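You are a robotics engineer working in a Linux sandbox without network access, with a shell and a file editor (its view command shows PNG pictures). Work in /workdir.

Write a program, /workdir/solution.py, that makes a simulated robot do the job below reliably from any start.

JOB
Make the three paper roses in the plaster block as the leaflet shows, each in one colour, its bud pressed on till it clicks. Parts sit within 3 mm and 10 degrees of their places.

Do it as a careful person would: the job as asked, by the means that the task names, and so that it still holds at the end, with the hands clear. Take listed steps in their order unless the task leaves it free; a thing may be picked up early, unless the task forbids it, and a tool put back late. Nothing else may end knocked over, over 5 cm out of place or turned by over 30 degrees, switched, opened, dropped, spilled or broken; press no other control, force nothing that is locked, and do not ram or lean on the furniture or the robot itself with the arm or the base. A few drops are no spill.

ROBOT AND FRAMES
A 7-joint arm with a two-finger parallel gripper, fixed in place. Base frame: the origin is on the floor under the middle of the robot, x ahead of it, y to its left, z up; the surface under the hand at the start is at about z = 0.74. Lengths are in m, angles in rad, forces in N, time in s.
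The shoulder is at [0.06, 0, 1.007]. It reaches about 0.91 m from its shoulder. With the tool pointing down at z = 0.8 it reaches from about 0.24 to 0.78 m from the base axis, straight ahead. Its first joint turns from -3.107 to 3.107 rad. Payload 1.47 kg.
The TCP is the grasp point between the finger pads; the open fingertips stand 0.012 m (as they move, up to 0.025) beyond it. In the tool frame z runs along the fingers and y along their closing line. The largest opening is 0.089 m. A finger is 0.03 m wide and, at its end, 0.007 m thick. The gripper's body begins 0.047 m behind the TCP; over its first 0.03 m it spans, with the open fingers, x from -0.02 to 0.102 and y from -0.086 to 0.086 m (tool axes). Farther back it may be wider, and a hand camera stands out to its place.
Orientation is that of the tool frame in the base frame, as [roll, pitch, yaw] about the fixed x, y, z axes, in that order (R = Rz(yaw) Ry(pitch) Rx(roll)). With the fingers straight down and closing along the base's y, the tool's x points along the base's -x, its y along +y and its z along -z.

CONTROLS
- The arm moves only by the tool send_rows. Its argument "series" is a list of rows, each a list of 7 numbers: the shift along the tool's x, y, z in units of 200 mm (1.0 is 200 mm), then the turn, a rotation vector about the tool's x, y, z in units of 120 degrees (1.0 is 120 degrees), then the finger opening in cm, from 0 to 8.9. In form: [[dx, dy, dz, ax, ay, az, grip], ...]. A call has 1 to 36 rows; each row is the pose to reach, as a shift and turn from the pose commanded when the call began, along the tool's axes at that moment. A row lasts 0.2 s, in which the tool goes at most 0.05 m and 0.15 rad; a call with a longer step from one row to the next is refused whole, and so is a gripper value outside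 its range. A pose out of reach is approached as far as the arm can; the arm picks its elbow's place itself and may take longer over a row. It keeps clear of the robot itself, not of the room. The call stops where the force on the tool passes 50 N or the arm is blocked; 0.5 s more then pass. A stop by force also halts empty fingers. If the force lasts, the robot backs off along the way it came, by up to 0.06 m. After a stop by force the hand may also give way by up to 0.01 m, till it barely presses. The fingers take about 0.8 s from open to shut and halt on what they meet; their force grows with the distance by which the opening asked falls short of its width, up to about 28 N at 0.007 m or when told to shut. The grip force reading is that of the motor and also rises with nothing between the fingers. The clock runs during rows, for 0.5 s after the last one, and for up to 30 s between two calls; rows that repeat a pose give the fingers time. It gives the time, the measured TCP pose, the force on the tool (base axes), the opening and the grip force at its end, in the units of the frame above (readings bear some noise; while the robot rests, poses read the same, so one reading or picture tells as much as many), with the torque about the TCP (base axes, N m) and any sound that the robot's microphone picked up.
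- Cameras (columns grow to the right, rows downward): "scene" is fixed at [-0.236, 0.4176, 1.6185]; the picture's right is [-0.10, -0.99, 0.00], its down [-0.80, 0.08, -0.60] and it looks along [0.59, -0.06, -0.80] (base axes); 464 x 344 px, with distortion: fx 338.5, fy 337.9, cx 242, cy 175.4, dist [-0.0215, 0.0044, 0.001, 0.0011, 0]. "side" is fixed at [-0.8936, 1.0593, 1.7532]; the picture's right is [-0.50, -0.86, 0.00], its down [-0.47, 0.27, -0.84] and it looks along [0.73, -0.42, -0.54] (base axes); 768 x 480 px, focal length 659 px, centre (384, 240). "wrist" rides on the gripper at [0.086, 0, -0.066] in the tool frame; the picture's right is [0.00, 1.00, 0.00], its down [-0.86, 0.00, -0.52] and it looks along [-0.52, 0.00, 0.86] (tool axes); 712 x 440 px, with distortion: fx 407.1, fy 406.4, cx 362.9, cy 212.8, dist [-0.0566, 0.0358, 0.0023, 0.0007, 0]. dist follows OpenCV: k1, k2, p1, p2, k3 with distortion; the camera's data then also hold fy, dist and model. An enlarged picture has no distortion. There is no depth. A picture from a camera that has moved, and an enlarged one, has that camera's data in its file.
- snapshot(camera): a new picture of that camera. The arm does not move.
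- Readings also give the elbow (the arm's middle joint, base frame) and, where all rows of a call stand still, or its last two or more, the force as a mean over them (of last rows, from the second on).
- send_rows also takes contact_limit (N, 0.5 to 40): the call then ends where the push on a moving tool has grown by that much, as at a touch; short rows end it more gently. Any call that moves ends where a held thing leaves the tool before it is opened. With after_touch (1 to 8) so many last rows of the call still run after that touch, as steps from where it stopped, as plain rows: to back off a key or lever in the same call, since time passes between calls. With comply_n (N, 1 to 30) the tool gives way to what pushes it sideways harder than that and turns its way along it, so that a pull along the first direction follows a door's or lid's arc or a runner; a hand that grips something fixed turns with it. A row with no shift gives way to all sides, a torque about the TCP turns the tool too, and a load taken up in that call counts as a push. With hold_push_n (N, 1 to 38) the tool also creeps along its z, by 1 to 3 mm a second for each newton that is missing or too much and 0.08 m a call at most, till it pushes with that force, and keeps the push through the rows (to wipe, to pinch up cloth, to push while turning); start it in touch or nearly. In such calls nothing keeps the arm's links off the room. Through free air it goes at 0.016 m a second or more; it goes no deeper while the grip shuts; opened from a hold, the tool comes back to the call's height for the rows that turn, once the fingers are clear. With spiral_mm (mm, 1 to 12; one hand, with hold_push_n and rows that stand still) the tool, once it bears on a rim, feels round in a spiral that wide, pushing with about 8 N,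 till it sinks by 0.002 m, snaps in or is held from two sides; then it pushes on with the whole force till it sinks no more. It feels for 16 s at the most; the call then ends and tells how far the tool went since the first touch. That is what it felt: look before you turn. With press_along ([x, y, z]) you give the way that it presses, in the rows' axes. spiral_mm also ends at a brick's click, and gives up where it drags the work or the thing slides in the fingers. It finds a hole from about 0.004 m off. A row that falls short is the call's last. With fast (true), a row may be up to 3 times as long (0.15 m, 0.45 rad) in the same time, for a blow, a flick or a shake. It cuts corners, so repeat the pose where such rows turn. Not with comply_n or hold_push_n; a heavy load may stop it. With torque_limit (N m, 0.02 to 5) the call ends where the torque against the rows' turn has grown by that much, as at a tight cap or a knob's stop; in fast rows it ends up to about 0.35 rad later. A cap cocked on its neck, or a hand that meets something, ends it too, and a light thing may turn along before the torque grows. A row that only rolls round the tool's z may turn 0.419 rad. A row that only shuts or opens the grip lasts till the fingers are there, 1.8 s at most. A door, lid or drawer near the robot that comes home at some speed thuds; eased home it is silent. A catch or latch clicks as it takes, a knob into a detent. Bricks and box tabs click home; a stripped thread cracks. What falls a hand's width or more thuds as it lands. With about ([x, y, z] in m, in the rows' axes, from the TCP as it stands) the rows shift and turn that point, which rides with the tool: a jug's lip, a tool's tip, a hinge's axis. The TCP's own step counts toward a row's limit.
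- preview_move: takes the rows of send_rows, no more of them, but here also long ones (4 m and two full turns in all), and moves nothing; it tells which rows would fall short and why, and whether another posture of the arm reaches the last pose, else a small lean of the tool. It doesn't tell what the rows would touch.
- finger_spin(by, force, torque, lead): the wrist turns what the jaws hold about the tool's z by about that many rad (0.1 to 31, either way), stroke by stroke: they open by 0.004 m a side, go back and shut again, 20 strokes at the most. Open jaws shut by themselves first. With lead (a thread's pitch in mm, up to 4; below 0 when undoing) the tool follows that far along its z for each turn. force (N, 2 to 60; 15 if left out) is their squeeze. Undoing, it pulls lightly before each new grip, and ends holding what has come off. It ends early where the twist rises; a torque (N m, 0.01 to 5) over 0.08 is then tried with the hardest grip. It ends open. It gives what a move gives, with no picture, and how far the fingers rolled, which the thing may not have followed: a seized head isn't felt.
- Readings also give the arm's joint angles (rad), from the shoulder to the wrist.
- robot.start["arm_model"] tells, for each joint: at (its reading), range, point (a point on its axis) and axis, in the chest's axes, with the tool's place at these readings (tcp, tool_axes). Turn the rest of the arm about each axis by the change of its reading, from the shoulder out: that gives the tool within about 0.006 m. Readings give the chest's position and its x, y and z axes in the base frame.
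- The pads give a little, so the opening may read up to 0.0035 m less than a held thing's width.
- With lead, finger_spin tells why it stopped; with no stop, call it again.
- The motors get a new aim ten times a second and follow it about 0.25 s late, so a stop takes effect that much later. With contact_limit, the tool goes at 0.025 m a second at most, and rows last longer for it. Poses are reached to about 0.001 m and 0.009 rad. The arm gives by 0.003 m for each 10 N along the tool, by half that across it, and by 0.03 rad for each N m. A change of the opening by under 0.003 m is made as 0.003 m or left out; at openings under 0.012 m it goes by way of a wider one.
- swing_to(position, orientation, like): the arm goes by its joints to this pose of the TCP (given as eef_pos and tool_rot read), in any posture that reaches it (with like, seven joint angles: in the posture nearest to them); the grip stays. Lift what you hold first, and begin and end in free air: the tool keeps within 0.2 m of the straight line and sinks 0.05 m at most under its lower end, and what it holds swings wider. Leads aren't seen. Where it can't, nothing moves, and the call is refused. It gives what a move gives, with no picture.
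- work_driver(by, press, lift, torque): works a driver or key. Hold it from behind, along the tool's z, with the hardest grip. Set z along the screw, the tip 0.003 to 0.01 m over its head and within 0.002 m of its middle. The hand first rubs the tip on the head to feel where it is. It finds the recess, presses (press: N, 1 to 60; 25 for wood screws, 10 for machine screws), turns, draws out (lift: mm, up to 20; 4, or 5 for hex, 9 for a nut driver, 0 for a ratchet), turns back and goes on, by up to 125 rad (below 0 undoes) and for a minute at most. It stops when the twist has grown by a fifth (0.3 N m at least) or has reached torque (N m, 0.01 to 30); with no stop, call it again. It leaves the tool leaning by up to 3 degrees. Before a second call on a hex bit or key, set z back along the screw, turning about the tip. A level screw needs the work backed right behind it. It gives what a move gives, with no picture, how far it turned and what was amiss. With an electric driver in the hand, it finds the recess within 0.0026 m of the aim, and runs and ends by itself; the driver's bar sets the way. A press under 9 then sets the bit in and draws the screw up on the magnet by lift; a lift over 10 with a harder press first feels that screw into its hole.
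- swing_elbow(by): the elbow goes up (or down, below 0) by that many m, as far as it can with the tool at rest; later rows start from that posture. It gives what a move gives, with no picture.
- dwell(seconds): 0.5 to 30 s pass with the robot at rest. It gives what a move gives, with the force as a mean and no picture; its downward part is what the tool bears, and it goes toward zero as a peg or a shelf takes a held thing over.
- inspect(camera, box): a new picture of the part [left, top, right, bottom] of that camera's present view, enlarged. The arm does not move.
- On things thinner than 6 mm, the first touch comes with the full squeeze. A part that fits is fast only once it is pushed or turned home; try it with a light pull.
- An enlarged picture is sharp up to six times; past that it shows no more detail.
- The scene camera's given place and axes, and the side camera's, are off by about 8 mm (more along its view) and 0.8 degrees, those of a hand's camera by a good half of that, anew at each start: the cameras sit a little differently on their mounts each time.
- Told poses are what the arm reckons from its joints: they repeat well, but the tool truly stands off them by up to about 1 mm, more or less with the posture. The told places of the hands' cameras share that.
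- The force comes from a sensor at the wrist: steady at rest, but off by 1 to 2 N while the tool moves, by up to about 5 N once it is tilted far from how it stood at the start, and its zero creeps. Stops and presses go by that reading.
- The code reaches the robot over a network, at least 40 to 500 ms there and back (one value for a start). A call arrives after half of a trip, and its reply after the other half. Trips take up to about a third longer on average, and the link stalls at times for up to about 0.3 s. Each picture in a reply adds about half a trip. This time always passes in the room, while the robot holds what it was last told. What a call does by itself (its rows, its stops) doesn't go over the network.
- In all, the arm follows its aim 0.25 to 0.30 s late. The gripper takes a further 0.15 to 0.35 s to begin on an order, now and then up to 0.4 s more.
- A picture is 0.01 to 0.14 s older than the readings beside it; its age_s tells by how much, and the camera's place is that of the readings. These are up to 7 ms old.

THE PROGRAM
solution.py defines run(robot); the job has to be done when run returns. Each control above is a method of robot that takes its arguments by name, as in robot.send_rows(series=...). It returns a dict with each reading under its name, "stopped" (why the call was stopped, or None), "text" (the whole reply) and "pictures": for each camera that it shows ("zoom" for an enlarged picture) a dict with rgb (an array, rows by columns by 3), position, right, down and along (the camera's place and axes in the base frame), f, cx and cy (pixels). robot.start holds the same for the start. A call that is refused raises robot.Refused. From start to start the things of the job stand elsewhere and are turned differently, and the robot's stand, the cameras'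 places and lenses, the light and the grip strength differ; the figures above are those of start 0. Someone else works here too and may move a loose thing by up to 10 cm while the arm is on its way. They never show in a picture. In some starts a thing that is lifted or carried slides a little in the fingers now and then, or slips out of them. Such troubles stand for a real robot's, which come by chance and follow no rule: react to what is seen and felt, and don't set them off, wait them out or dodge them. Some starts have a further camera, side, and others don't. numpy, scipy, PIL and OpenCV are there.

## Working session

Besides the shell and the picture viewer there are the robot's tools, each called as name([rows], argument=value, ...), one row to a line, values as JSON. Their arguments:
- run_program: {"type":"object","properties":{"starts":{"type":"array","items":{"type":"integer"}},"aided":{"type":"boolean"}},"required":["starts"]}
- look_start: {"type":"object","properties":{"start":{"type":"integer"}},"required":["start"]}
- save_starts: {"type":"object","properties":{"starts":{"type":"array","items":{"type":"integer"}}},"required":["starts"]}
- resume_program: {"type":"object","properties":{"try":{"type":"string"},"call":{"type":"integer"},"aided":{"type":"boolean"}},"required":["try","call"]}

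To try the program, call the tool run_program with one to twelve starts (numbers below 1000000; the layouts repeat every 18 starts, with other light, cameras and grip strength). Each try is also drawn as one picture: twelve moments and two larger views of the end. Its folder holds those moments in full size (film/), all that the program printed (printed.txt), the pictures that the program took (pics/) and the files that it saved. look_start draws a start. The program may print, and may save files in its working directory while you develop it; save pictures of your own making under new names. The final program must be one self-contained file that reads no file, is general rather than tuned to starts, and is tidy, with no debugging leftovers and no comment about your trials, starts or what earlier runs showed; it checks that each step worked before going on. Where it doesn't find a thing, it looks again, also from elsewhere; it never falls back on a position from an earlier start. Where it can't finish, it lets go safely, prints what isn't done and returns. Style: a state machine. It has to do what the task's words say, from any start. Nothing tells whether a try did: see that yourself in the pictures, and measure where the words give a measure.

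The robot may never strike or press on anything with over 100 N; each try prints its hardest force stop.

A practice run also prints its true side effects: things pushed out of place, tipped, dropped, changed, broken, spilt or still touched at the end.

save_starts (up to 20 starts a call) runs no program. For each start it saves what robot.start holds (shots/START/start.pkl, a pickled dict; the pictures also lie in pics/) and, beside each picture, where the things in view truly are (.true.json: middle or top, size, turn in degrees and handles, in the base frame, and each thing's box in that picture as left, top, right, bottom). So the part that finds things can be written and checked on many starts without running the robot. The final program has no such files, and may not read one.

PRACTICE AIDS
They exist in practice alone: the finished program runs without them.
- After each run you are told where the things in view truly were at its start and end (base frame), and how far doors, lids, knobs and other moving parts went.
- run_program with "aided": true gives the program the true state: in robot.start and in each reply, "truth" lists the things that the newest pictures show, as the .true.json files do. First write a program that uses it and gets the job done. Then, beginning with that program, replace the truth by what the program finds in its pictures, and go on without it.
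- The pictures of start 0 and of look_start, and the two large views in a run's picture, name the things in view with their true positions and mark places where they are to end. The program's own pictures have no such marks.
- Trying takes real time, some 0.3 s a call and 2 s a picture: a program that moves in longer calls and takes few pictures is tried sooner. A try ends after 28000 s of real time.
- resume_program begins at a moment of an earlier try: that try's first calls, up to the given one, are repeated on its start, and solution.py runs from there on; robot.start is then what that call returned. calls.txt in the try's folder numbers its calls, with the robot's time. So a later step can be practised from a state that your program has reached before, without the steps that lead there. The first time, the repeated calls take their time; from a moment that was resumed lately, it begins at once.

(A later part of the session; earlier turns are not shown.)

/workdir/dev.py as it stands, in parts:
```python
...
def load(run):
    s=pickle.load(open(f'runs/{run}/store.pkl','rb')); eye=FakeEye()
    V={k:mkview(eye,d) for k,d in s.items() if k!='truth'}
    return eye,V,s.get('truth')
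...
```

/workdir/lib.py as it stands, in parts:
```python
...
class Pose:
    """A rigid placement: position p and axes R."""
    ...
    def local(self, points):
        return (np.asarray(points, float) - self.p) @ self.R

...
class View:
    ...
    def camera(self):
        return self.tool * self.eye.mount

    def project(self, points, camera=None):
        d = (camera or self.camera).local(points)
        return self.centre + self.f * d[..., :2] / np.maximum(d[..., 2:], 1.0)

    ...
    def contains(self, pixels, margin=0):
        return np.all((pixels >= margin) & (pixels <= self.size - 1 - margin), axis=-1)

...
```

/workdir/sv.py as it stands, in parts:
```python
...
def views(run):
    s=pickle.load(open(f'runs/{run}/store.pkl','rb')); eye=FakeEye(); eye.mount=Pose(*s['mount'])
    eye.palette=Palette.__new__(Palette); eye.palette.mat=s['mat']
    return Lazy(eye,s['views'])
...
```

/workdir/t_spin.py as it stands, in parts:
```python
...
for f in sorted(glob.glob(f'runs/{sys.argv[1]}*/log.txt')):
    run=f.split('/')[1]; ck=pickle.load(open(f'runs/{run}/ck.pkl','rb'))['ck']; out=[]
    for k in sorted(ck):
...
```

run_program(starts=[48,49,50,51,52,53,54,55,56,57,58,59])

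```text
start 48: the program ran to its end; ended at 1488 s after 858 calls; force stops 0; side effects: none; picture: runs/043_start48/film.png
truly, at the start (base frame, m): plaster block middle [0.428, 0.384, 0.765], turned -103.0 degrees; rose stem middle [0.203, 0.68, 0.815], turned -42.0 degrees; green calyx middle [0.206, 0.55, 0.763], turned -42.0 degrees; red large petal ring middle [0.079, 0.583, 0.755], turned -39.0 degrees; red medium petal ring middle [0.707, -0.027, 0.754], turned -137.0 degrees; red small petal ring middle [0.257, 0.692, 0.756], turned -147.0 degrees; rose stem middle [0.336, 0.559, 0.815], turned -42.0 degrees; green calyx middle [0.208, 0.419, 0.763], turned -42.0 degrees; cream large petal ring middle [0.257, 0.596, 0.756], turned 135.0 degrees; cream medium petal ring middle [0.49, 0.133, 0.756], turned 76.0 degrees; cream small petal ring middle [0.637, 0.182, 0.756], turned -124.0 degrees; rose stem middle [0.626, 0.267, 0.815], turned -36.0 degrees; green calyx middle [0.773, 0.162, 0.763], turned -36.0 degrees; pink large petal ring middle [0.672, 0.315, 0.751], turned 153.0 degrees; pink medium petal ring middle [0.157, 0.644, 0.756], turned 172.0 degrees; pink small petal ring middle [0.556, 0.078, 0.756], turned 87.0 degrees
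truly, at the end (base frame, m): plaster block middle [0.428, 0.384, 0.765], turned -103.0 degrees; rose stem middle [0.411, 0.306, 0.824], turned -102.0 degrees; green calyx middle [0.411, 0.306, 0.868], turned -43.0 degrees; red large petal ring middle [0.445, 0.463, 0.877], turned -73.0 degrees; red medium petal ring middle [0.445, 0.463, 0.883], turned 17.0 degrees; red small petal ring middle [0.445, 0.463, 0.888], turned 108.0 degrees; rose stem middle [0.428, 0.384, 0.824], turned -104.0 degrees; green calyx middle [0.445, 0.462, 0.868], turned -43.0 degrees; cream large petal ring middle [0.429, 0.384, 0.877], turned 106.0 degrees; cream medium petal ring middle [0.429, 0.384, 0.883], turned -43.0 degrees; cream small petal ring middle [0.429, 0.384, 0.888], turned -132.0 degrees; rose stem middle [0.445, 0.462, 0.824], turned -103.0 degrees; green calyx middle [0.429, 0.383, 0.868], turned -163.0 degrees; pink large petal ring middle [0.411, 0.306, 0.877], turned -13.0 degrees; pink medium petal ring middle [0.411, 0.306, 0.883], turned -102.0 degrees; pink small petal ring middle [0.411, 0.306, 0.888], turned 47.0 degrees
The three roses are made.
END left 0 calls 858 pictures 213 t 1487 real 2583 cpu 66

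start 49: the program ran to its end; ended at 1421 s after 932 calls; force stops 0; side effects: none; picture: runs/043_start49/film.png
truly, at the start (base frame, m): plaster block middle [0.469, 0.003, 0.765], turned -40.0 degrees; rose stem middle [0.569, 0.417, 0.815], turned -100.0 degrees; green calyx middle [0.46, 0.344, 0.763], turned -100.0 degrees; red large petal ring middle [0.47, 0.226, 0.755], turned 55.0 degrees; red medium petal ring middle [0.619, -0.329, 0.754], turned 29.0 degrees; red small petal ring middle [0.389, 0.488, 0.756], turned 128.0 degrees; rose stem middle [0.539, 0.239, 0.815], turned -100.0 degrees; green calyx middle [0.352, 0.271, 0.763], turned -100.0 degrees; cream large petal ring middle [0.554, 0.328, 0.767], turned -100.0 degrees; cream medium petal ring middle [0.526, -0.35, 0.756], turned 110.0 degrees; cream small petal ring middle [0.457, -0.356, 0.756], turned -146.0 degrees; rose stem middle [0.567, -0.251, 0.815], turned -98.0 degrees; green calyx middle [0.544, -0.43, 0.763], turned -98.0 degrees; pink large petal ring middle [0.473, -0.239, 0.767], turned -98.0 degrees; pink medium petal ring middle [0.598, 0.194, 0.751], turned 25.0 degrees; pink small petal ring middle [0.343, -0.292, 0.756], turned 176.0 degrees
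truly, at the end (base frame, m): plaster block middle [0.469, 0.003, 0.765], turned -40.0 degrees; rose stem middle [0.47, 0.004, 0.824], turned -40.0 degrees; green calyx middle [0.47, 0.004, 0.868], turned 141.0 degrees; red large petal ring middle [0.409, 0.055, 0.877], turned -70.0 degrees; red medium petal ring middle [0.409, 0.055, 0.883], turned 81.0 degrees; red small petal ring middle [0.409, 0.055, 0.888], turned -130.0 degrees; rose stem middle [0.531, -0.048, 0.824], turned -41.0 degrees; green calyx middle [0.532, -0.048, 0.868], turned -160.0 degrees; cream large petal ring middle [0.469, 0.004, 0.877], turned -70.0 degrees; cream medium petal ring middle [0.47, 0.005, 0.883], turned 81.0 degrees; cream small petal ring middle [0.47, 0.004, 0.888], turned -10.0 degrees; rose stem middle [0.408, 0.055, 0.824], turned -40.0 degrees; green calyx middle [0.409, 0.055, 0.868], turned 141.0 degrees; pink large petal ring middle [0.531, -0.048, 0.877], turned 170.0 degrees; pink medium petal ring middle [0.531, -0.047, 0.883], turned 21.0 degrees; pink small petal ring middle [0.532, -0.048, 0.888], turned 110.0 degrees
SETBACK 9:align medium ring call 380: the part has shifted in the fingers
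SETBACK 13:align small ring call 582: the held thing left the tool; the commanded pose is now the measured one
The three roses are made.
END left 0 calls 932 pictures 256 t 1421 real 2538 cpu 85

start 50: the program ran to its end; ended at 1453 s after 965 calls; force stops 0; side effects: none; picture: runs/043_start50/film.png
truly, at the start (base frame, m): plaster block middle [0.434, -0.057, 0.765], turned 4.0 degrees; rose stem middle [0.513, 0.322, 0.815], turned -104.0 degrees; green calyx middle [0.399, 0.258, 0.763], turned -104.0 degrees; red large petal ring middle [0.403, 0.152, 0.755], turned -17.0 degrees; red medium petal ring middle [0.536, -0.246, 0.756], turned -92.0 degrees; red small petal ring middle [0.373, 0.374, 0.756], turned -141.0 degrees; rose stem middle [0.469, 0.147, 0.815], turned -104.0 degrees; green calyx middle [0.285, 0.193, 0.763], turned -104.0 degrees; cream large petal ring middle [0.491, 0.235, 0.767], turned -104.0 degrees; cream medium petal ring middle [0.294, -0.366, 0.756], turned 105.0 degrees; cream small petal ring middle [0.388, -0.269, 0.756], turned 141.0 degrees; rose stem middle [0.493, -0.25, 0.815], turned -90.0 degrees; green calyx middle [0.493, -0.43, 0.763], turned -90.0 degrees; pink large petal ring middle [0.4, -0.443, 0.756], turned 30.0 degrees; pink medium petal ring middle [0.252, 0.319, 0.753], turned -36.0 degrees; pink small petal ring middle [0.265, -0.44, 0.756], turned -149.0 degrees
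truly, at the end (base frame, m): plaster block middle [0.434, -0.057, 0.765], turned 4.0 degrees; rose stem middle [0.354, -0.063, 0.824], turned -175.0 degrees; green calyx middle [0.354, -0.063, 0.868], turned 125.0 degrees; red large petal ring middle [0.513, -0.052, 0.877], turned -146.0 degrees; red medium petal ring middle [0.512, -0.052, 0.883], turned 7.0 degrees; red small petal ring middle [0.512, -0.052, 0.888], turned -144.0 degrees; rose stem middle [0.513, -0.051, 0.824], turned -176.0 degrees; green calyx middle [0.435, -0.057, 0.868], turned 125.0 degrees; cream large petal ring middle [0.435, -0.058, 0.877], turned -146.0 degrees; cream medium petal ring middle [0.434, -0.058, 0.883], turned -55.0 degrees; cream small petal ring middle [0.435, -0.057, 0.888], turned 34.0 degrees; rose stem middle [0.434, -0.057, 0.824], turned -176.0 degrees; green calyx middle [0.513, -0.052, 0.868], turned -115.0 degrees; pink large petal ring middle [0.354, -0.063, 0.877], turned -146.0 degrees; pink medium petal ring middle [0.354, -0.063, 0.883], turned 65.0 degrees; pink small petal ring middle [0.354, -0.063, 0.888], turned 34.0 degrees
SETBACK 7:align large ring call 300: the held thing left the tool; the commanded pose is now the measured one
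SETBACK 12:grasp small ring call 519: the part is no longer where it was
SETBACK 12:align small ring call 569: the held thing left the tool; the commanded pose is now the measured one
The three roses are made.
END left 0 calls 965 pictures 271 t 1452 real 2590 cpu 84

start 51: the program ran to its end; ended at 1442 s after 1022 calls; force stops 0; side effects: none; picture: runs/043_start51/film.png
truly, at the start (base frame, m): plaster block middle [0.354, 0.404, 0.765], turned 172.0 degrees; rose stem middle [0.069, 0.733, 0.815], turned -31.0 degrees; green calyx middle [0.096, 0.605, 0.763], turned -31.0 degrees; red large petal ring middle [0.025, 0.535, 0.756], turned -173.0 degrees; red medium petal ring middle [0.474, 0.118, 0.756], turned 36.0 degrees; red small petal ring middle [-0.027, 0.69, 0.752], turned -164.0 degrees; rose stem middle [0.223, 0.639, 0.815], turned -31.0 degrees; green calyx middle [0.124, 0.477, 0.763], turned -31.0 degrees; cream large petal ring middle [0.146, 0.686, 0.767], turned -31.0 degrees; cream medium petal ring middle [0.595, 0.143, 0.756], turned 35.0 degrees; cream small petal ring middle [0.393, 0.152, 0.756], turned 47.0 degrees; rose stem middle [0.523, 0.306, 0.815], turned -34.0 degrees; green calyx middle [0.673, 0.207, 0.763], turned -34.0 degrees; pink large petal ring middle [0.596, 0.227, 0.755], turned -36.0 degrees; pink medium petal ring middle [-0.075, 0.612, 0.752], turned 132.0 degrees; pink small petal ring middle [0.577, 0.009, 0.756], turned -12.0 degrees
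truly, at the end (base frame, m): plaster block middle [0.354, 0.404, 0.765], turned 172.0 degrees; rose stem middle [0.355, 0.404, 0.824], turned -8.0 degrees; green calyx middle [0.433, 0.394, 0.868], turned -8.0 degrees; red large petal ring middle [0.276, 0.417, 0.877], turned -158.0 degrees; red medium petal ring middle [0.276, 0.417, 0.883], turned 112.0 degrees; red small petal ring middle [0.276, 0.417, 0.888], turned -158.0 degrees; rose stem middle [0.275, 0.416, 0.824], turned -8.0 degrees; green calyx middle [0.276, 0.416, 0.868], turned 52.0 degrees; cream large petal ring middle [0.355, 0.404, 0.877], turned 82.0 degrees; cream medium petal ring middle [0.355, 0.405, 0.883], turned 53.0 degrees; cream small petal ring middle [0.355, 0.405, 0.888], turned -98.0 degrees; rose stem middle [0.434, 0.394, 0.824], turned -8.0 degrees; green calyx middle [0.355, 0.405, 0.868], turned 52.0 degrees; pink large petal ring middle [0.433, 0.394, 0.877], turned 82.0 degrees; pink medium petal ring middle [0.434, 0.394, 0.883], turned -128.0 degrees; pink small petal ring middle [0.434, 0.394, 0.888], turned 142.0 degrees
SETBACK 0:grasp stem call 58: stopped in row 6: the held thing left the tool; the commanded pose is now the measured one
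SETBACK 1:grasp stem call 135: stopped in row 6: the held thing left the tool; the commanded pose is now the measured one
SETBACK 5:grasp calyx call 307: stopped in row 5: the held thing left the tool; the commanded pose is now the measured one
SETBACK 11:locate medium ring call 548: the part is not to be seen
SETBACK 11:verify medium ring call 594: the part is not on its place
SETBACK 13:grasp small ring call 721: the part is no longer where it was
The three roses are made.
END left 0 calls 1022 pictures 310 t 1442 real 2649 cpu 126

start 52: the program ran to its end; ended at 1350 s after 757 calls; force stops 0; side effects: none; picture: runs/043_start52/film.png
truly, at the start (base frame, m): plaster block middle [0.467, 0.263, 0.765], turned 68.0 degrees; rose stem middle [0.206, 0.619, 0.815], turned -41.0 degrees; green calyx middle [0.212, 0.488, 0.763], turned -41.0 degrees; red large petal ring middle [0.335, 0.434, 0.755], turned 138.0 degrees; red medium petal ring middle [0.667, -0.045, 0.756], turned -3.0 degrees; red small petal ring middle [0.218, 0.665, 0.756], turned -131.0 degrees; rose stem middle [0.343, 0.502, 0.815], turned -41.0 degrees; green calyx middle [0.218, 0.358, 0.763], turned -41.0 degrees; cream large petal ring middle [0.274, 0.56, 0.767], turned -41.0 degrees; cream medium petal ring middle [0.579, -0.063, 0.756], turned 118.0 degrees; cream small petal ring middle [0.685, 0.074, 0.756], turned 31.0 degrees; rose stem middle [0.684, 0.186, 0.815], turned -54.0 degrees; green calyx middle [0.79, 0.04, 0.763], turned -54.0 degrees; pink large petal ring middle [0.575, 0.129, 0.755], turned 71.0 degrees; pink medium petal ring middle [0.173, 0.441, 0.756], turned -138.0 degrees; pink small petal ring middle [0.534, -0.013, 0.756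], turned -80.0 degrees
truly, at the end (base frame, m): plaster block middle [0.467, 0.263, 0.765], turned 68.0 degrees; rose stem middle [0.497, 0.337, 0.824], turned -110.0 degrees; green calyx middle [0.467, 0.263, 0.868], turned 9.0 degrees; red large petal ring middle [0.498, 0.336, 0.877], turned 99.0 degrees; red medium petal ring middle [0.497, 0.336, 0.883], turned 8.0 degrees; red small petal ring middle [0.498, 0.336, 0.888], turned 159.0 degrees; rose stem middle [0.438, 0.188, 0.824], turned -112.0 degrees; green calyx middle [0.498, 0.337, 0.868], turned -51.0 degrees; cream large petal ring middle [0.467, 0.263, 0.877], turned -81.0 degrees; cream medium petal ring middle [0.468, 0.263, 0.883], turned 9.0 degrees; cream small petal ring middle [0.467, 0.263, 0.888], turned 39.0 degrees; rose stem middle [0.467, 0.263, 0.824], turned -111.0 degrees; green calyx middle [0.438, 0.188, 0.868], turned 129.0 degrees; pink large petal ring middle [0.438, 0.188, 0.877], turned -142.0 degrees; pink medium petal ring middle [0.439, 0.188, 0.883], turned -52.0 degrees; pink small petal ring middle [0.439, 0.188, 0.888], turned -83.0 degrees
The three roses are made.
END left 0 calls 757 pictures 202 t 1349 real 2372 cpu 64

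start 53: the program ran to its end; ended at 1096 s after 766 calls; force stops 0; side effects: none; picture: runs/043_start53/film.png
truly, at the start (base frame, m): plaster block middle [0.497, 0.092, 0.765], turned 32.0 degrees; rose stem middle [0.529, 0.506, 0.815], turned -92.0 degrees; green calyx middle [0.432, 0.419, 0.763], turned -92.0 degrees; red large petal ring middle [0.361, 0.543, 0.755], turned -131.0 degrees; red medium petal ring middle [0.597, -0.252, 0.751], turned 73.0 degrees; red small petal ring middle [0.373, 0.402, 0.756], turned -51.0 degrees; rose stem middle [0.524, 0.326, 0.815], turned -92.0 degrees; green calyx middle [0.335, 0.332, 0.763], turned -92.0 degrees; cream large petal ring middle [0.5, 0.419, 0.756], turned -171.0 degrees; cream medium petal ring middle [0.277, -0.255, 0.753], turned 100.0 degrees; cream small petal ring middle [0.334, -0.008, 0.751], turned 172.0 degrees; rose stem middle [0.532, -0.07, 0.815], turned -91.0 degrees; green calyx middle [0.531, -0.25, 0.763], turned -91.0 degrees; pink large petal ring middle [0.464, -0.082, 0.755], turned -158.0 degrees; pink medium petal ring middle [0.473, 0.538, 0.756], turned 49.0 degrees; pink small petal ring middle [0.322, -0.103, 0.756], turned -103.0 degrees
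truly, at the end (base frame, m): plaster block middle [0.497, 0.092, 0.765], turned 32.0 degrees; rose stem middle [0.497, 0.091, 0.824], turned -148.0 degrees; green calyx middle [0.567, 0.134, 0.868], turned 92.0 degrees; red large petal ring middle [0.566, 0.134, 0.877], turned 121.0 degrees; red medium petal ring middle [0.566, 0.134, 0.883], turned 92.0 degrees; red small petal ring middle [0.566, 0.134, 0.888], turned -179.0 degrees; rose stem middle [0.429, 0.049, 0.824], turned -148.0 degrees; green calyx middle [0.429, 0.05, 0.868], turned -88.0 degrees; cream large petal ring middle [0.497, 0.091, 0.877], turned -58.0 degrees; cream medium petal ring middle [0.497, 0.091, 0.883], turned -148.0 degrees; cream small petal ring middle [0.498, 0.091, 0.888], turned 62.0 degrees; rose stem middle [0.566, 0.134, 0.824], turned -149.0 degrees; green calyx middle [0.498, 0.091, 0.868], turned -148.0 degrees; pink large petal ring middle [0.43, 0.049, 0.877], turned -58.0 degrees; pink medium petal ring middle [0.43, 0.049, 0.883], turned 32.0 degrees; pink small petal ring middle [0.43, 0.049, 0.888], turned -119.0 degrees
The three roses are made.
END left 0 calls 765 pictures 199 t 1096 real 2057 cpu 67

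start 54: the program ran to its end; ended at 1078 s after 726 calls; force stops 0; side effects: none; picture: runs/043_start54/film.png
truly, at the start (base frame, m): plaster block middle [0.428, 0.411, 0.765], turned 25.0 degrees; rose stem middle [0.165, 0.719, 0.815], turned -40.0 degrees; green calyx middle [0.173, 0.588, 0.763], turned -40.0 degrees; red large petal ring middle [0.277, 0.501, 0.755], turned -171.0 degrees; red medium petal ring middle [0.487, 0.148, 0.756], turned -3.0 degrees; red small petal ring middle [0.086, 0.485, 0.756], turned -73.0 degrees; rose stem middle [0.303, 0.603, 0.815], turned -40.0 degrees; green calyx middle [0.181, 0.458, 0.763], turned -40.0 degrees; cream large petal ring middle [0.234, 0.661, 0.767], turned -40.0 degrees; cream medium petal ring middle [0.391, 0.123, 0.753], turned 112.0 degrees; cream small petal ring middle [0.59, 0.354, 0.756], turned -141.0 degrees; rose stem middle [0.576, 0.294, 0.815], turned -46.0 degrees; green calyx middle [0.7, 0.165, 0.763], turned -46.0 degrees; pink large petal ring middle [0.624, 0.211, 0.757], turned 129.0 degrees; pink medium petal ring middle [0.032, 0.591, 0.756], turned 52.0 degrees; pink small petal ring middle [0.639, 0.043, 0.756], turned 101.0 degrees
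truly, at the end (base frame, m): plaster block middle [0.428, 0.411, 0.765], turned 25.0 degrees; rose stem middle [0.501, 0.445, 0.824], turned 24.0 degrees; green calyx middle [0.429, 0.41, 0.868], turned -35.0 degrees; red large petal ring middle [0.356, 0.378, 0.877], turned 115.0 degrees; red medium petal ring middle [0.356, 0.377, 0.883], turned -95.0 degrees; red small petal ring middle [0.355, 0.378, 0.888], turned -125.0 degrees; rose stem middle [0.429, 0.411, 0.824], turned 25.0 degrees; green calyx middle [0.356, 0.377, 0.868], turned -35.0 degrees; cream large petal ring middle [0.429, 0.41, 0.877], turned -5.0 degrees; cream medium petal ring middle [0.429, 0.41, 0.883], turned -155.0 degrees; cream small petal ring middle [0.429, 0.41, 0.888], turned -125.0 degrees; rose stem middle [0.355, 0.378, 0.824], turned 24.0 degrees; green calyx middle [0.501, 0.445, 0.868], turned -35.0 degrees; pink large petal ring middle [0.501, 0.445, 0.877], turned -126.0 degrees; pink medium petal ring middle [0.501, 0.445, 0.883], turned 145.0 degrees; pink small petal ring middle [0.501, 0.444, 0.888], turned 114.0 degrees
The three roses are made.
END left 0 calls 725 pictures 195 t 1077 real 2097 cpu 60

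start 55: the program ran to its end; ended at 1076 s after 731 calls; force stops 0; side effects: none; picture: runs/043_start55/film.png
truly, at the start (base frame, m): plaster block middle [0.421, 0.383, 0.765], turned 83.0 degrees; rose stem middle [0.171, 0.723, 0.815], turned -38.0 degrees; green calyx middle [0.183, 0.592, 0.763], turned -38.0 degrees; red large petal ring middle [0.226, 0.532, 0.756], turned 140.0 degrees; red medium petal ring middle [0.571, 0.201, 0.756], turned -61.0 degrees; red small petal ring middle [0.161, 0.406, 0.751], turned -116.0 degrees; rose stem middle [0.312, 0.612, 0.815], turned -38.0 degrees; green calyx middle [0.195, 0.462, 0.763], turned -38.0 degrees; cream large petal ring middle [0.242, 0.667, 0.767], turned -38.0 degrees; cream medium petal ring middle [0.674, 0.294, 0.756], turned 150.0 degrees; cream small petal ring middle [0.38, 0.161, 0.752], turned 153.0 degrees; rose stem middle [0.612, 0.289, 0.815], turned -51.0 degrees; green calyx middle [0.726, 0.15, 0.763], turned -51.0 degrees; pink large petal ring middle [0.591, 0.049, 0.757], turned 165.0 degrees; pink medium petal ring middle [0.129, 0.495, 0.757], turned -164.0 degrees; pink small petal ring middle [0.507, 0.015, 0.751], turned 97.0 degrees
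truly, at the end (base frame, m): plaster block middle [0.421, 0.383, 0.765], turned 83.0 degrees; rose stem middle [0.412, 0.304, 0.824], turned -97.0 degrees; green calyx middle [0.419, 0.384, 0.868], turned -97.0 degrees; red large petal ring middle [0.43, 0.463, 0.877], turned 113.0 degrees; red medium petal ring middle [0.431, 0.462, 0.883], turned -157.0 degrees; red small petal ring middle [0.431, 0.462, 0.888], turned 173.0 degrees; rose stem middle [0.42, 0.384, 0.824], turned -97.0 degrees; green calyx middle [0.431, 0.462, 0.868], turned -157.0 degrees; cream large petal ring middle [0.42, 0.384, 0.877], turned -67.0 degrees; cream medium petal ring middle [0.42, 0.384, 0.883], turned -157.0 degrees; cream small petal ring middle [0.42, 0.384, 0.888], turned -67.0 degrees; rose stem middle [0.431, 0.462, 0.824], turned -97.0 degrees; green calyx middle [0.412, 0.304, 0.868], turned 23.0 degrees; pink large petal ring middle [0.412, 0.304, 0.877], turned 113.0 degrees; pink medium petal ring middle [0.412, 0.304, 0.883], turned -97.0 degrees; pink small petal ring middle [0.412, 0.304, 0.888], turned 173.0 degrees
The three roses are made.
END left 0 calls 731 pictures 197 t 1076 real 2037 cpu 61

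start 56: the program ran to its end; ended at 1085 s after 704 calls; force stops 0; side effects: none; picture: runs/043_start56/film.png
truly, at the start (base frame, m): plaster block middle [0.486, -0.044, 0.765], turned 18.0 degrees; rose stem middle [0.543, 0.355, 0.815], turned -95.0 degrees; green calyx middle [0.44, 0.274, 0.763], turned -95.0 degrees; red large petal ring middle [0.409, 0.147, 0.755], turned 90.0 degrees; red medium petal ring middle [0.599, -0.282, 0.752], turned 169.0 degrees; red small petal ring middle [0.312, 0.397, 0.756], turned -34.0 degrees; rose stem middle [0.528, 0.176, 0.815], turned -95.0 degrees; green calyx middle [0.338, 0.192, 0.763], turned -95.0 degrees; cream large petal ring middle [0.535, 0.266, 0.767], turned -95.0 degrees; cream medium petal ring middle [0.297, -0.267, 0.756], turned -8.0 degrees; cream small petal ring middle [0.4, -0.325, 0.756], turned -162.0 degrees; rose stem middle [0.522, -0.218, 0.815], turned -80.0 degrees; green calyx middle [0.554, -0.395, 0.763], turned -80.0 degrees; pink large petal ring middle [0.402, -0.405, 0.755], turned -175.0 degrees; pink medium petal ring middle [0.283, 0.314, 0.752], turned -72.0 degrees; pink small petal ring middle [0.334, -0.353, 0.756], turned 145.0 degrees
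truly, at the end (base frame, m): plaster block middle [0.486, -0.044, 0.765], turned 18.0 degrees; rose stem middle [0.487, -0.044, 0.824], turned -162.0 degrees; green calyx middle [0.562, -0.02, 0.868], turned -161.0 degrees; red large petal ring middle [0.562, -0.02, 0.877], turned 49.0 degrees; red medium petal ring middle [0.562, -0.02, 0.883], turned -41.0 degrees; red small petal ring middle [0.562, -0.02, 0.888], turned -71.0 degrees; rose stem middle [0.41, -0.069, 0.824], turned -161.0 degrees; green calyx middle [0.488, -0.044, 0.868], turned -161.0 degrees; cream large petal ring middle [0.487, -0.044, 0.877], turned 168.0 degrees; cream medium petal ring middle [0.488, -0.044, 0.883], turned -161.0 degrees; cream small petal ring middle [0.488, -0.044, 0.888], turned 107.0 degrees; rose stem middle [0.562, -0.02, 0.824], turned -161.0 degrees; green calyx middle [0.411, -0.07, 0.868], turned -161.0 degrees; pink large petal ring middle [0.41, -0.07, 0.877], turned -132.0 degrees; pink medium petal ring middle [0.411, -0.069, 0.883], turned -161.0 degrees; pink small petal ring middle [0.41, -0.069, 0.888], turned 48.0 degrees
The three roses are made.
END left 0 calls 704 pictures 192 t 1084 real 1962 cpu 57

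start 57: the program ran to its end; ended at 1230 s after 700 calls; force stops 0; side effects: none; picture: runs/043_start57/film.png
truly, at the start (base frame, m): plaster block middle [0.438, 0.327, 0.765], turned 17.0 degrees; rose stem middle [0.199, 0.616, 0.815], turned -46.0 degrees; green calyx middle [0.193, 0.485, 0.763], turned -46.0 degrees; red large petal ring middle [0.07, 0.543, 0.755], turned 155.0 degrees; red medium petal ring middle [0.419, 0.082, 0.753], turned 32.0 degrees; red small petal ring middle [0.046, 0.437, 0.756], turned 84.0 degrees; rose stem middle [0.324, 0.486, 0.815], turned -46.0 degrees; green calyx middle [0.187, 0.355, 0.763], turned -46.0 degrees; cream large petal ring middle [0.261, 0.551, 0.767], turned -46.0 degrees; cream medium petal ring middle [0.507, 0.095, 0.756], turned 25.0 degrees; cream small petal ring middle [0.475, -0.007, 0.752], turned -9.0 degrees; rose stem middle [0.615, 0.244, 0.815], turned -54.0 degrees; green calyx middle [0.722, 0.098, 0.763], turned -54.0 degrees; pink large petal ring middle [0.542, 0.225, 0.755], turned -133.0 degrees; pink medium petal ring middle [0.119, 0.594, 0.756], turned -36.0 degrees; pink small petal ring middle [0.659, 0.135, 0.756], turned 104.0 degrees
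truly, at the end (base frame, m): plaster block middle [0.438, 0.327, 0.765], turned 17.0 degrees; rose stem middle [0.362, 0.303, 0.824], turned 17.0 degrees; green calyx middle [0.438, 0.327, 0.868], turned -43.0 degrees; red large petal ring middle [0.361, 0.304, 0.877], turned 166.0 degrees; red medium petal ring middle [0.362, 0.303, 0.883], turned 78.0 degrees; red small petal ring middle [0.362, 0.304, 0.888], turned 107.0 degrees; rose stem middle [0.514, 0.351, 0.824], turned 17.0 degrees; green calyx middle [0.514, 0.351, 0.868], turned 77.0 degrees; cream large petal ring middle [0.438, 0.327, 0.877], turned -73.0 degrees; cream medium petal ring middle [0.439, 0.327, 0.883], turned 77.0 degrees; cream small petal ring middle [0.439, 0.327, 0.888], turned 107.0 degrees; rose stem middle [0.438, 0.327, 0.824], turned 17.0 degrees; green calyx middle [0.363, 0.304, 0.868], turned -43.0 degrees; pink large petal ring middle [0.515, 0.351, 0.877], turned -134.0 degrees; pink medium petal ring middle [0.514, 0.351, 0.883], turned -163.0 degrees; pink small petal ring middle [0.514, 0.351, 0.888], turned 108.0 degrees
The three roses are made.
END left 0 calls 699 pictures 190 t 1229 real 2142 cpu 59

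start 58: the program ran to its end; ended at 1128 s after 730 calls; force stops 0; side effects: none; picture: runs/043_start58/film.png
truly, at the start (base frame, m): plaster block middle [0.517, 0.006, 0.765], turned -136.0 degrees; rose stem middle [0.526, 0.41, 0.815], turned -91.0 degrees; green calyx middle [0.43, 0.322, 0.763], turned -91.0 degrees; red large petal ring middle [0.305, 0.469, 0.754], turned 133.0 degrees; red medium petal ring middle [0.458, -0.356, 0.756], turned 5.0 degrees; red small petal ring middle [0.298, 0.3, 0.756], turned 115.0 degrees; rose stem middle [0.524, 0.23, 0.815], turned -91.0 degrees; green calyx middle [0.334, 0.233, 0.763], turned -91.0 degrees; cream large petal ring middle [0.525, 0.32, 0.767], turned -91.0 degrees; cream medium petal ring middle [0.379, -0.304, 0.756], turned -9.0 degrees; cream small petal ring middle [0.466, -0.419, 0.756], turned -97.0 degrees; rose stem middle [0.557, -0.226, 0.815], turned -91.0 degrees; green calyx middle [0.554, -0.406, 0.763], turned -91.0 degrees; pink large petal ring middle [0.468, -0.275, 0.755], turned 25.0 degrees; pink medium petal ring middle [0.417, 0.436, 0.756], turned 85.0 degrees; pink small petal ring middle [0.393, -0.386, 0.756], turned 157.0 degrees
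truly, at the end (base frame, m): plaster block middle [0.517, 0.006, 0.765], turned -136.0 degrees; rose stem middle [0.459, -0.05, 0.824], turned -135.0 degrees; green calyx middle [0.518, 0.005, 0.868], turned -135.0 degrees; red large petal ring middle [0.573, 0.062, 0.877], turned -45.0 degrees; red medium petal ring middle [0.573, 0.062, 0.883], turned -136.0 degrees; red small petal ring middle [0.573, 0.061, 0.888], turned 75.0 degrees; rose stem middle [0.517, 0.005, 0.824], turned -135.0 degrees; green calyx middle [0.46, -0.049, 0.868], turned -75.0 degrees; cream large petal ring middle [0.517, 0.005, 0.877], turned -106.0 degrees; cream medium petal ring middle [0.517, 0.005, 0.883], turned -135.0 degrees; cream small petal ring middle [0.517, 0.005, 0.888], turned -166.0 degrees; rose stem middle [0.574, 0.062, 0.824], turned -135.0 degrees; green calyx middle [0.574, 0.062, 0.868], turned -135.0 degrees; pink large petal ring middle [0.459, -0.05, 0.877], turned -165.0 degrees; pink medium petal ring middle [0.459, -0.049, 0.883], turned 45.0 degrees; pink small petal ring middle [0.459, -0.05, 0.888], turned -45.0 degrees
The three roses are made.
END left 0 calls 730 pictures 195 t 1127 real 2036 cpu 58

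start 59: the program ran to its end; ended at 1332 s after 755 calls; force stops 0; side effects: none; picture: runs/043_start59/film.png
truly, at the start (base frame, m): plaster block middle [0.478, 0.08, 0.765], turned -155.0 degrees; rose stem middle [0.566, 0.47, 0.815], turned -92.0 degrees; green calyx middle [0.467, 0.384, 0.763], turned -92.0 degrees; red large petal ring middle [0.633, 0.464, 0.75], turned -103.0 degrees; red medium petal ring middle [0.436, -0.244, 0.756], turned -91.0 degrees; red small petal ring middle [0.414, 0.381, 0.756], turned -80.0 degrees; rose stem middle [0.558, 0.29, 0.815], turned -92.0 degrees; green calyx middle [0.368, 0.298, 0.763], turned -92.0 degrees; cream large petal ring middle [0.531, 0.386, 0.755], turned -2.0 degrees; cream medium petal ring middle [0.485, -0.409, 0.756], turned -117.0 degrees; cream small petal ring middle [0.473, -0.339, 0.756], turned 85.0 degrees; rose stem middle [0.567, -0.192, 0.815], turned -93.0 degrees; green calyx middle [0.558, -0.372, 0.763], turned -93.0 degrees; pink large petal ring middle [0.373, -0.24, 0.755], turned 86.0 degrees; pink medium petal ring middle [0.366, 0.453, 0.756], turned -71.0 degrees; pink small petal ring middle [0.304, -0.346, 0.751], turned -165.0 degrees
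truly, at the end (base frame, m): plaster block middle [0.478, 0.08, 0.765], turned -155.0 degrees; rose stem middle [0.478, 0.08, 0.824], turned -156.0 degrees; green calyx middle [0.406, 0.046, 0.868], turned 85.0 degrees; red large petal ring middle [0.552, 0.113, 0.877], turned 54.0 degrees; red medium petal ring middle [0.551, 0.112, 0.883], turned -155.0 degrees; red small petal ring middle [0.551, 0.112, 0.888], turned -6.0 degrees; rose stem middle [0.406, 0.046, 0.824], turned -155.0 degrees; green calyx middle [0.552, 0.112, 0.868], turned -155.0 degrees; cream large petal ring middle [0.478, 0.081, 0.877], turned -66.0 degrees; cream medium petal ring middle [0.477, 0.081, 0.883], turned 144.0 degrees; cream small petal ring middle [0.477, 0.081, 0.888], turned 56.0 degrees; rose stem middle [0.551, 0.113, 0.824], turned -155.0 degrees; green calyx middle [0.478, 0.081, 0.868], turned -156.0 degrees; pink large petal ring middle [0.406, 0.046, 0.877], turned 174.0 degrees; pink medium petal ring middle [0.406, 0.045, 0.883], turned -155.0 degrees; pink small petal ring middle [0.407, 0.046, 0.888], turned 54.0 degrees
The three roses are made.
END left 0 calls 755 pictures 199 t 1332 real 2386 cpu 71
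```

View /workdir/runs/043_start50/film.png

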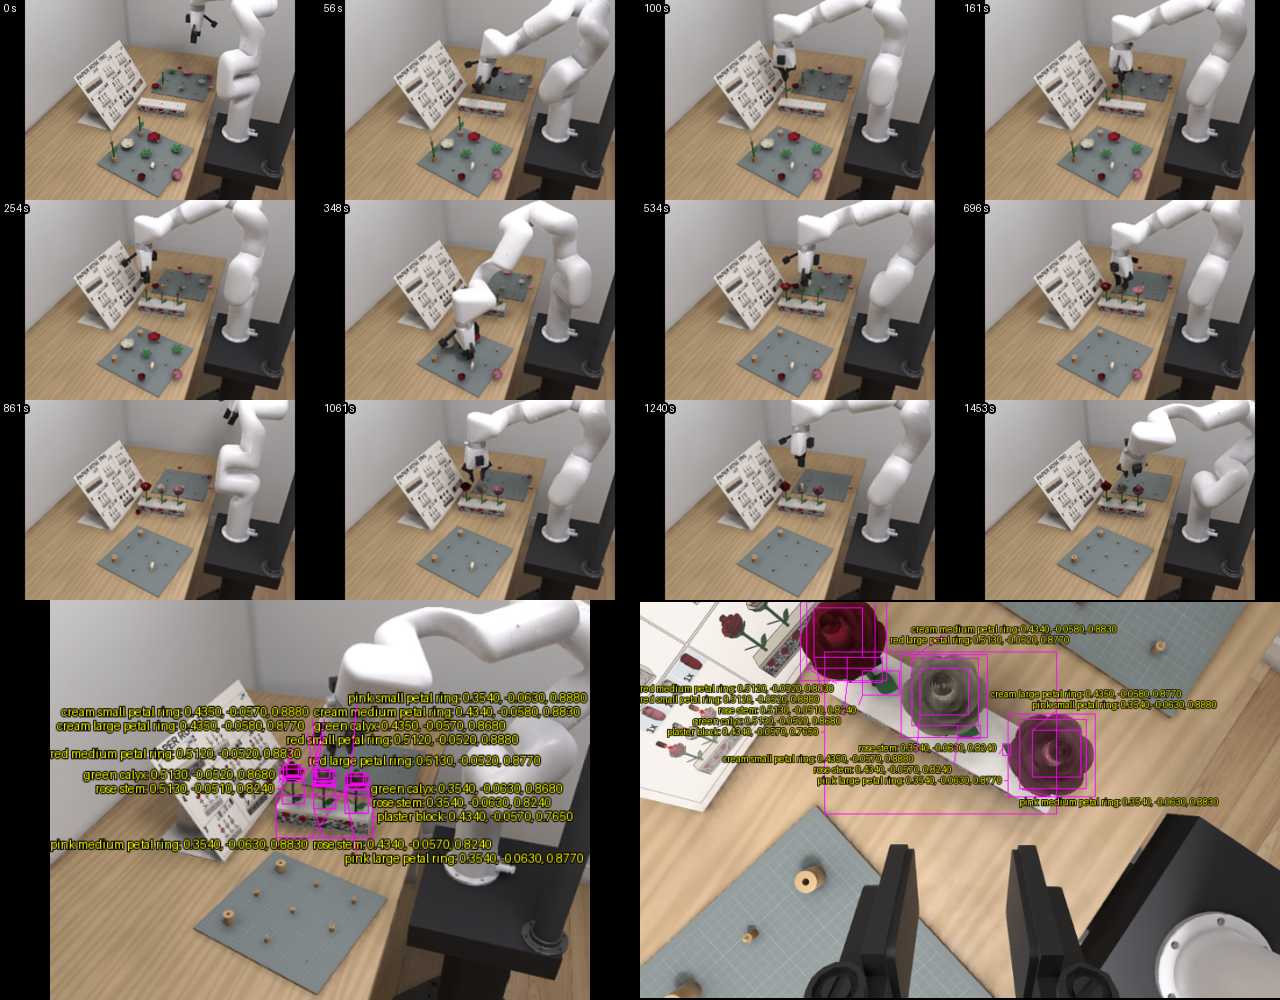

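```bash
cd /workdir; ls runs/043_start50 runs/043_start50/film; python3 sm.py 043 all | cut -c1-200 | grep -v " $" | head -40; for s in 48 49 50 51 52 53 54 55 56 57 58 59; do echo -n "$s snaps: $(grep -c -i 'snap\|click' runs/043_start$s/log.txt) thud: $(grep -c -i 'thud' runs/043_start$s/log.txt) straighten: $(grep -c ':straighten' runs/043_start$s/log.txt) set_down: $(grep -c ':set_down' runs/043_start$s/log.txt) align: $(grep -c ':align' runs/043_start$s/log.txt) insert: $(grep -c ':insert' runs/043_start$s/log.txt) grasp: $(grep -c ':grasp' runs/043_start$s/log.txt)"; echo; done
```

```text
runs/043_start50:
calls.txt
ck.pkl
film
film.png
log.txt
pics
printed.txt
solution.py
store.pkl

runs/043_start50/film:
00_0s.png
01_56s.png
02_100s.png
03_161s.png
04_254s.png
05_348s.png
06_534s.png
07_696s.png
08_861s.png
09_1061s.png
10_1240s.png
11_1453s.png
043_48 16 bud 1 mk down
043_48 17 bud 2 mk down
043_48 18 None 0 STRAIGHTEN STRAIGHTEN STRAIGHTEN STRAIGHTEN STRAIGHTEN STRAIGHTEN STRAIGHTEN
043_48 19 None 1 STRAIGHTEN
043_49 9 medium ring 0 shift down
043_49 13 small ring 1 align:the held thing left the tool; the comman down
043_49 15 bud 0 mk down
043_49 16 bud 1 mk down
043_49 17 bud 2 mk down
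043_49 18 None 0 STRAIGHTEN
043_49 19 None 1 STRAIGHTEN
043_49 20 None 2 STRAIGHTEN
043_50 7 large ring 1 align:the held thing left the tool; the comman down
043_50 12 small ring 0 moved align:the held thing left the tool; the comman down mk down
043_50 18 None 0 STRAIGHTEN STRAIGHTEN STRAIGHTEN
043_50 19 None 1 STRAIGHTEN
043_50 20 None 2 STRAIGHTEN
043_51 0 stem 0 grasp:stopped in row 6: the held thing left th
043_51 1 stem 1 grasp:stopped in row 6: the held thing left th
043_51 5 calyx 2 grasp:stopped in row 5: the held thing left th down
043_51 11 medium ring 2 unseen notplace
043_51 13 small ring 1 moved
043_51 18 None 0 STRAIGHTEN STRAIGHTEN STRAIGHTEN
043_51 19 None 1 STRAIGHTEN STRAIGHTEN
043_52 17 bud 2 mk down
043_52 18 None 0 STRAIGHTEN STRAIGHTEN
043_52 19 None 1 STRAIGHTEN
043_52 20 None 2 STRAIGHTEN STRAIGHTEN
043_53 16 bud 1 mk down
043_53 17 bud 2 mk down
043_53 18 None 0 STRAIGHTEN
043_53 19 None 1 STRAIGHTEN STRAIGHTEN
043_54 18 None 0 STRAIGHTEN
043_54 19 None 1 STRAIGHTEN STRAIGHTEN STRAIGHTEN
043_55 18 None 0 STRAIGHTEN
043_55 19 None 1 STRAIGHTEN
043_55 20 None 2 STRAIGHTEN
043_56 18 None 0 STRAIGHTEN STRAIGHTEN STRAIGHTEN
043_56 19 None 1 STRAIGHTEN
043_57 18 None 0 STRAIGHTEN
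48 snaps: 3 thud: 0 straighten: 8 set_down: 3 align: 20 insert: 19 grasp: 21
49 snaps: 3 thud: 1 straighten: 3 set_down: 5 align: 24 insert: 19 grasp: 24
50 snaps: 3 thud: 2 straighten: 5 set_down: 3 align: 23 insert: 19 grasp: 23
51 snaps: 3 thud: 0 straighten: 5 set_down: 2 align: 19 insert: 18 grasp: 27
52 snaps: 3 thud: 0 straighten: 5 set_down: 1 align: 19 insert: 19 grasp: 19
53 snaps: 3 thud: 0 straighten: 3 set_down: 2 align: 19 insert: 19 grasp: 20
54 snaps: 3 thud: 0 straighten: 4 set_down: 0 align: 19 insert: 19 grasp: 18
55 snaps: 3 thud: 0 straighten: 3 set_down: 1 align: 20 insert: 19 grasp: 19
56 snaps: 3 thud: 0 straighten: 4 set_down: 0 align: 18 insert: 18 grasp: 18
57 snaps: 3 thud: 0 straighten: 1 set_down: 1 align: 19 insert: 18 grasp: 19
58 snaps: 3 thud: 0 straighten: 4 set_down: 0 align: 19 insert: 19 grasp: 18
59 snaps: 3 thud: 0 straighten: 4 set_down: 0 align: 19 insert: 19 grasp: 18
```

```bash
cd /workdir; ls v | head -50; ls runs | head -12; cat sg.py sv.py | head -60
```

```text
a.png
b.png
c.png
d.png
fitC.png
fitL.png
fitM.png
fitS.png
l_notch.png
m_notch.png
row0.png
row1.png
row2.png
s_032_start32.png
s_032_start35.png
s_notch.png
scene0.png
scene1.png
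side0.png
side1.png
st_foot.png
st_side.png
002_start2
003_start2
004_start2
005_start2
006_start2
007_start2
008_start2
009_start0
009_start11
009_start7
009_start9
010_start7
"""sg.py RUN:idx ... montage over several runs"""
from sv import *
ims=[];lab=[];C={}
for a in sys.argv[1:]:
    run,idx=a.split(':'); V=views(run)
    for i in idx.split(','):
        v=V[int(i)]; im=bgr(v,.75)
        for n,p,R,s,d in v.d['fits'][-1:]: draw(v,SH[n],Pose(p,R),im=im,r=.9)
        ims.append(im); lab.append(f'{run[4:]} {i} {v.d["state"]}')
nc=min(len(ims),3 if len(ims)<10 else 4); w=1400//nc if nc>1 else 700
mont(ims,'v/a.png',nc,w,int(w*.66),labels=lab)
"""sv.py RUN i j k.. | state-substring : montage of stored views with fits"""
from dev import *
SH={s.name:s for s in (STEM,SPIKE,BLOCK,LEAFLET,*LAYERS)}
def views(run):
    s=pickle.load(open(f'runs/{run}/store.pkl','rb')); eye=FakeEye(); eye.mount=Pose(*s['mount'])
    eye.palette=Palette.__new__(Palette); eye.palette.mat=s['mat']
    return Lazy(eye,s['views'])
class Lazy:
    def __init__(s,eye,ds): s.eye,s.ds=eye,ds
    def __len__(s): return len(s.ds)
    def __getitem__(s,i):
        d=s.ds[i]; v=mkview(s.eye,d); v.d=d; return v
if __name__=='__main__':
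    V=views(sys.argv[1]); args=sys.argv[2:]; raw='raw' in args; args=[a for a in args if a!='raw']
    idx=[int(a) for a in args] if args[0].lstrip('-').isdigit() else [i for i,d in enumerate(V.ds) if any(a in d['state'] for a in args)]
    ims=[]
    for i in idx:
        v=V[i]; im=bgr(v,0.75)
        if not raw:
            for n,p,R,s,d in v.d['fits']: draw(v,SH[n],Pose(p,R),im=im,r=1.0 if len(idx)<7 else 1.5)
        ims.append(im)
    nc=1 if len(idx)==1 else 2 if len(idx)<=4 else 3 if len(idx)<=9 else 4 if len(idx)<=16 else 6
    w=min(900,1500//nc)
    mont(ims,'v/a.png',nc,w,int(w*0.75),labels=[f'{i} {V[i].d["state"]}' for i in idx])
```

View /workdir/v/row2.png

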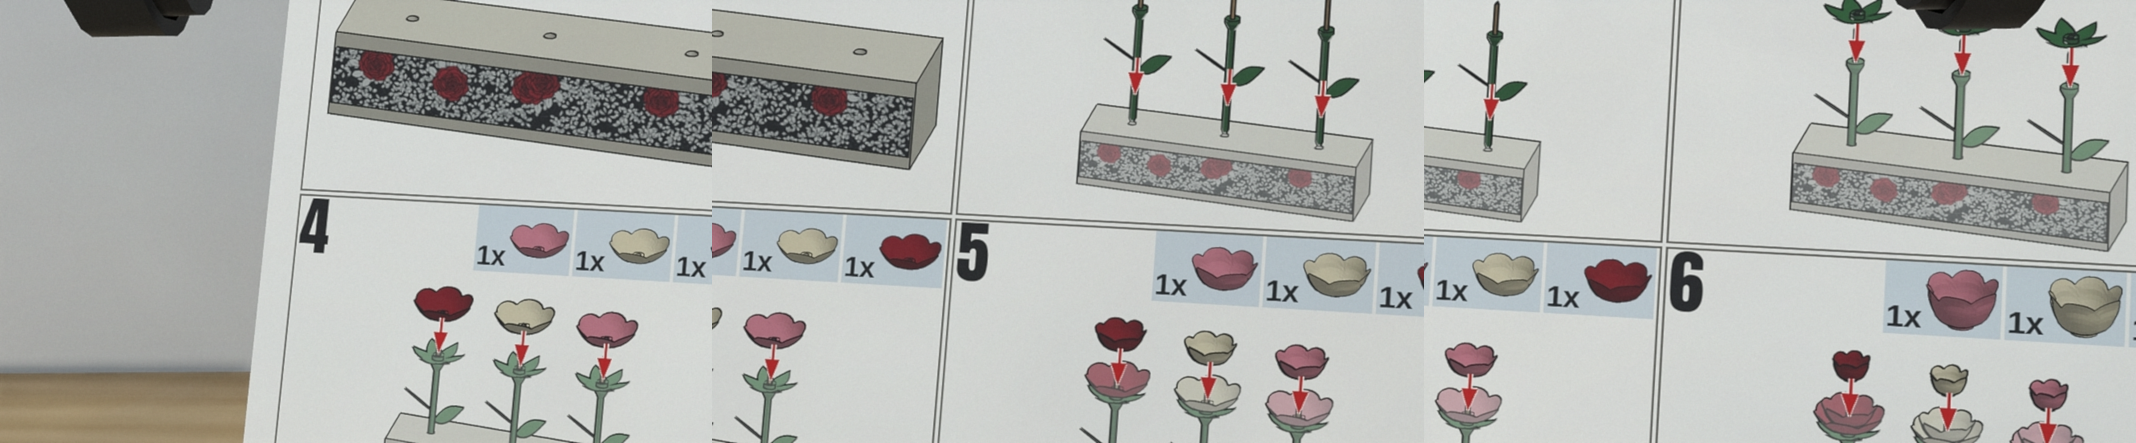

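```bash
cd /workdir; cat > t_sides.py <<'E'
from sv import *
import sys
out=[]
for run in sys.argv[1:]:
    V=views(run); ck=pickle.load(open(f'runs/{run}/ck.pkl','rb'))['ck'][0]; B=Pose(*ck['block'])
    for sgn in (1,-1):
        # face y=sgn*29, as seen from outside
        best=None
        for i in range(min(60,len(V))):
            v=V[i]
            if v.d['f']>600: continue
            c=B.local(v.camera.p); pts=B([[-118,sgn*29,0],[118,sgn*29,0],[118,sgn*29,-50],[-118,sgn*29,-50]]); px=v.project(pts)
            if c[1]*sgn>40 and v.contains(px).all():
                a=cv2.contourArea(np.float32(px))
                if best is None or a>best[0]: best=a,i,px
        if best:
            _,i,px=best; dst=np.float32([[0,0],[944,0],[944,200],[0,200]]); 
            if sgn>0: dst=dst[[1,0,3,2]]
            im=cv2.warpPerspective(V[i].rgb,cv2.getPerspectiveTransform(np.float32(px),dst),(944,200),flags=cv2.INTER_CUBIC)
            im=np.uint8(np.clip(im/np.percentile(im,95)*230,0,255))[...,::-1].copy(); cv2.putText(im,f'{run} {sgn} #{i}',(5,15),0,.5,(255,0,0)); out.append(im)
cv2.imwrite('v/a.png',np.vstack(out))
E
python3 t_sides.py 043_start50 043_start56 043_start57
```

```text
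(no output)
```

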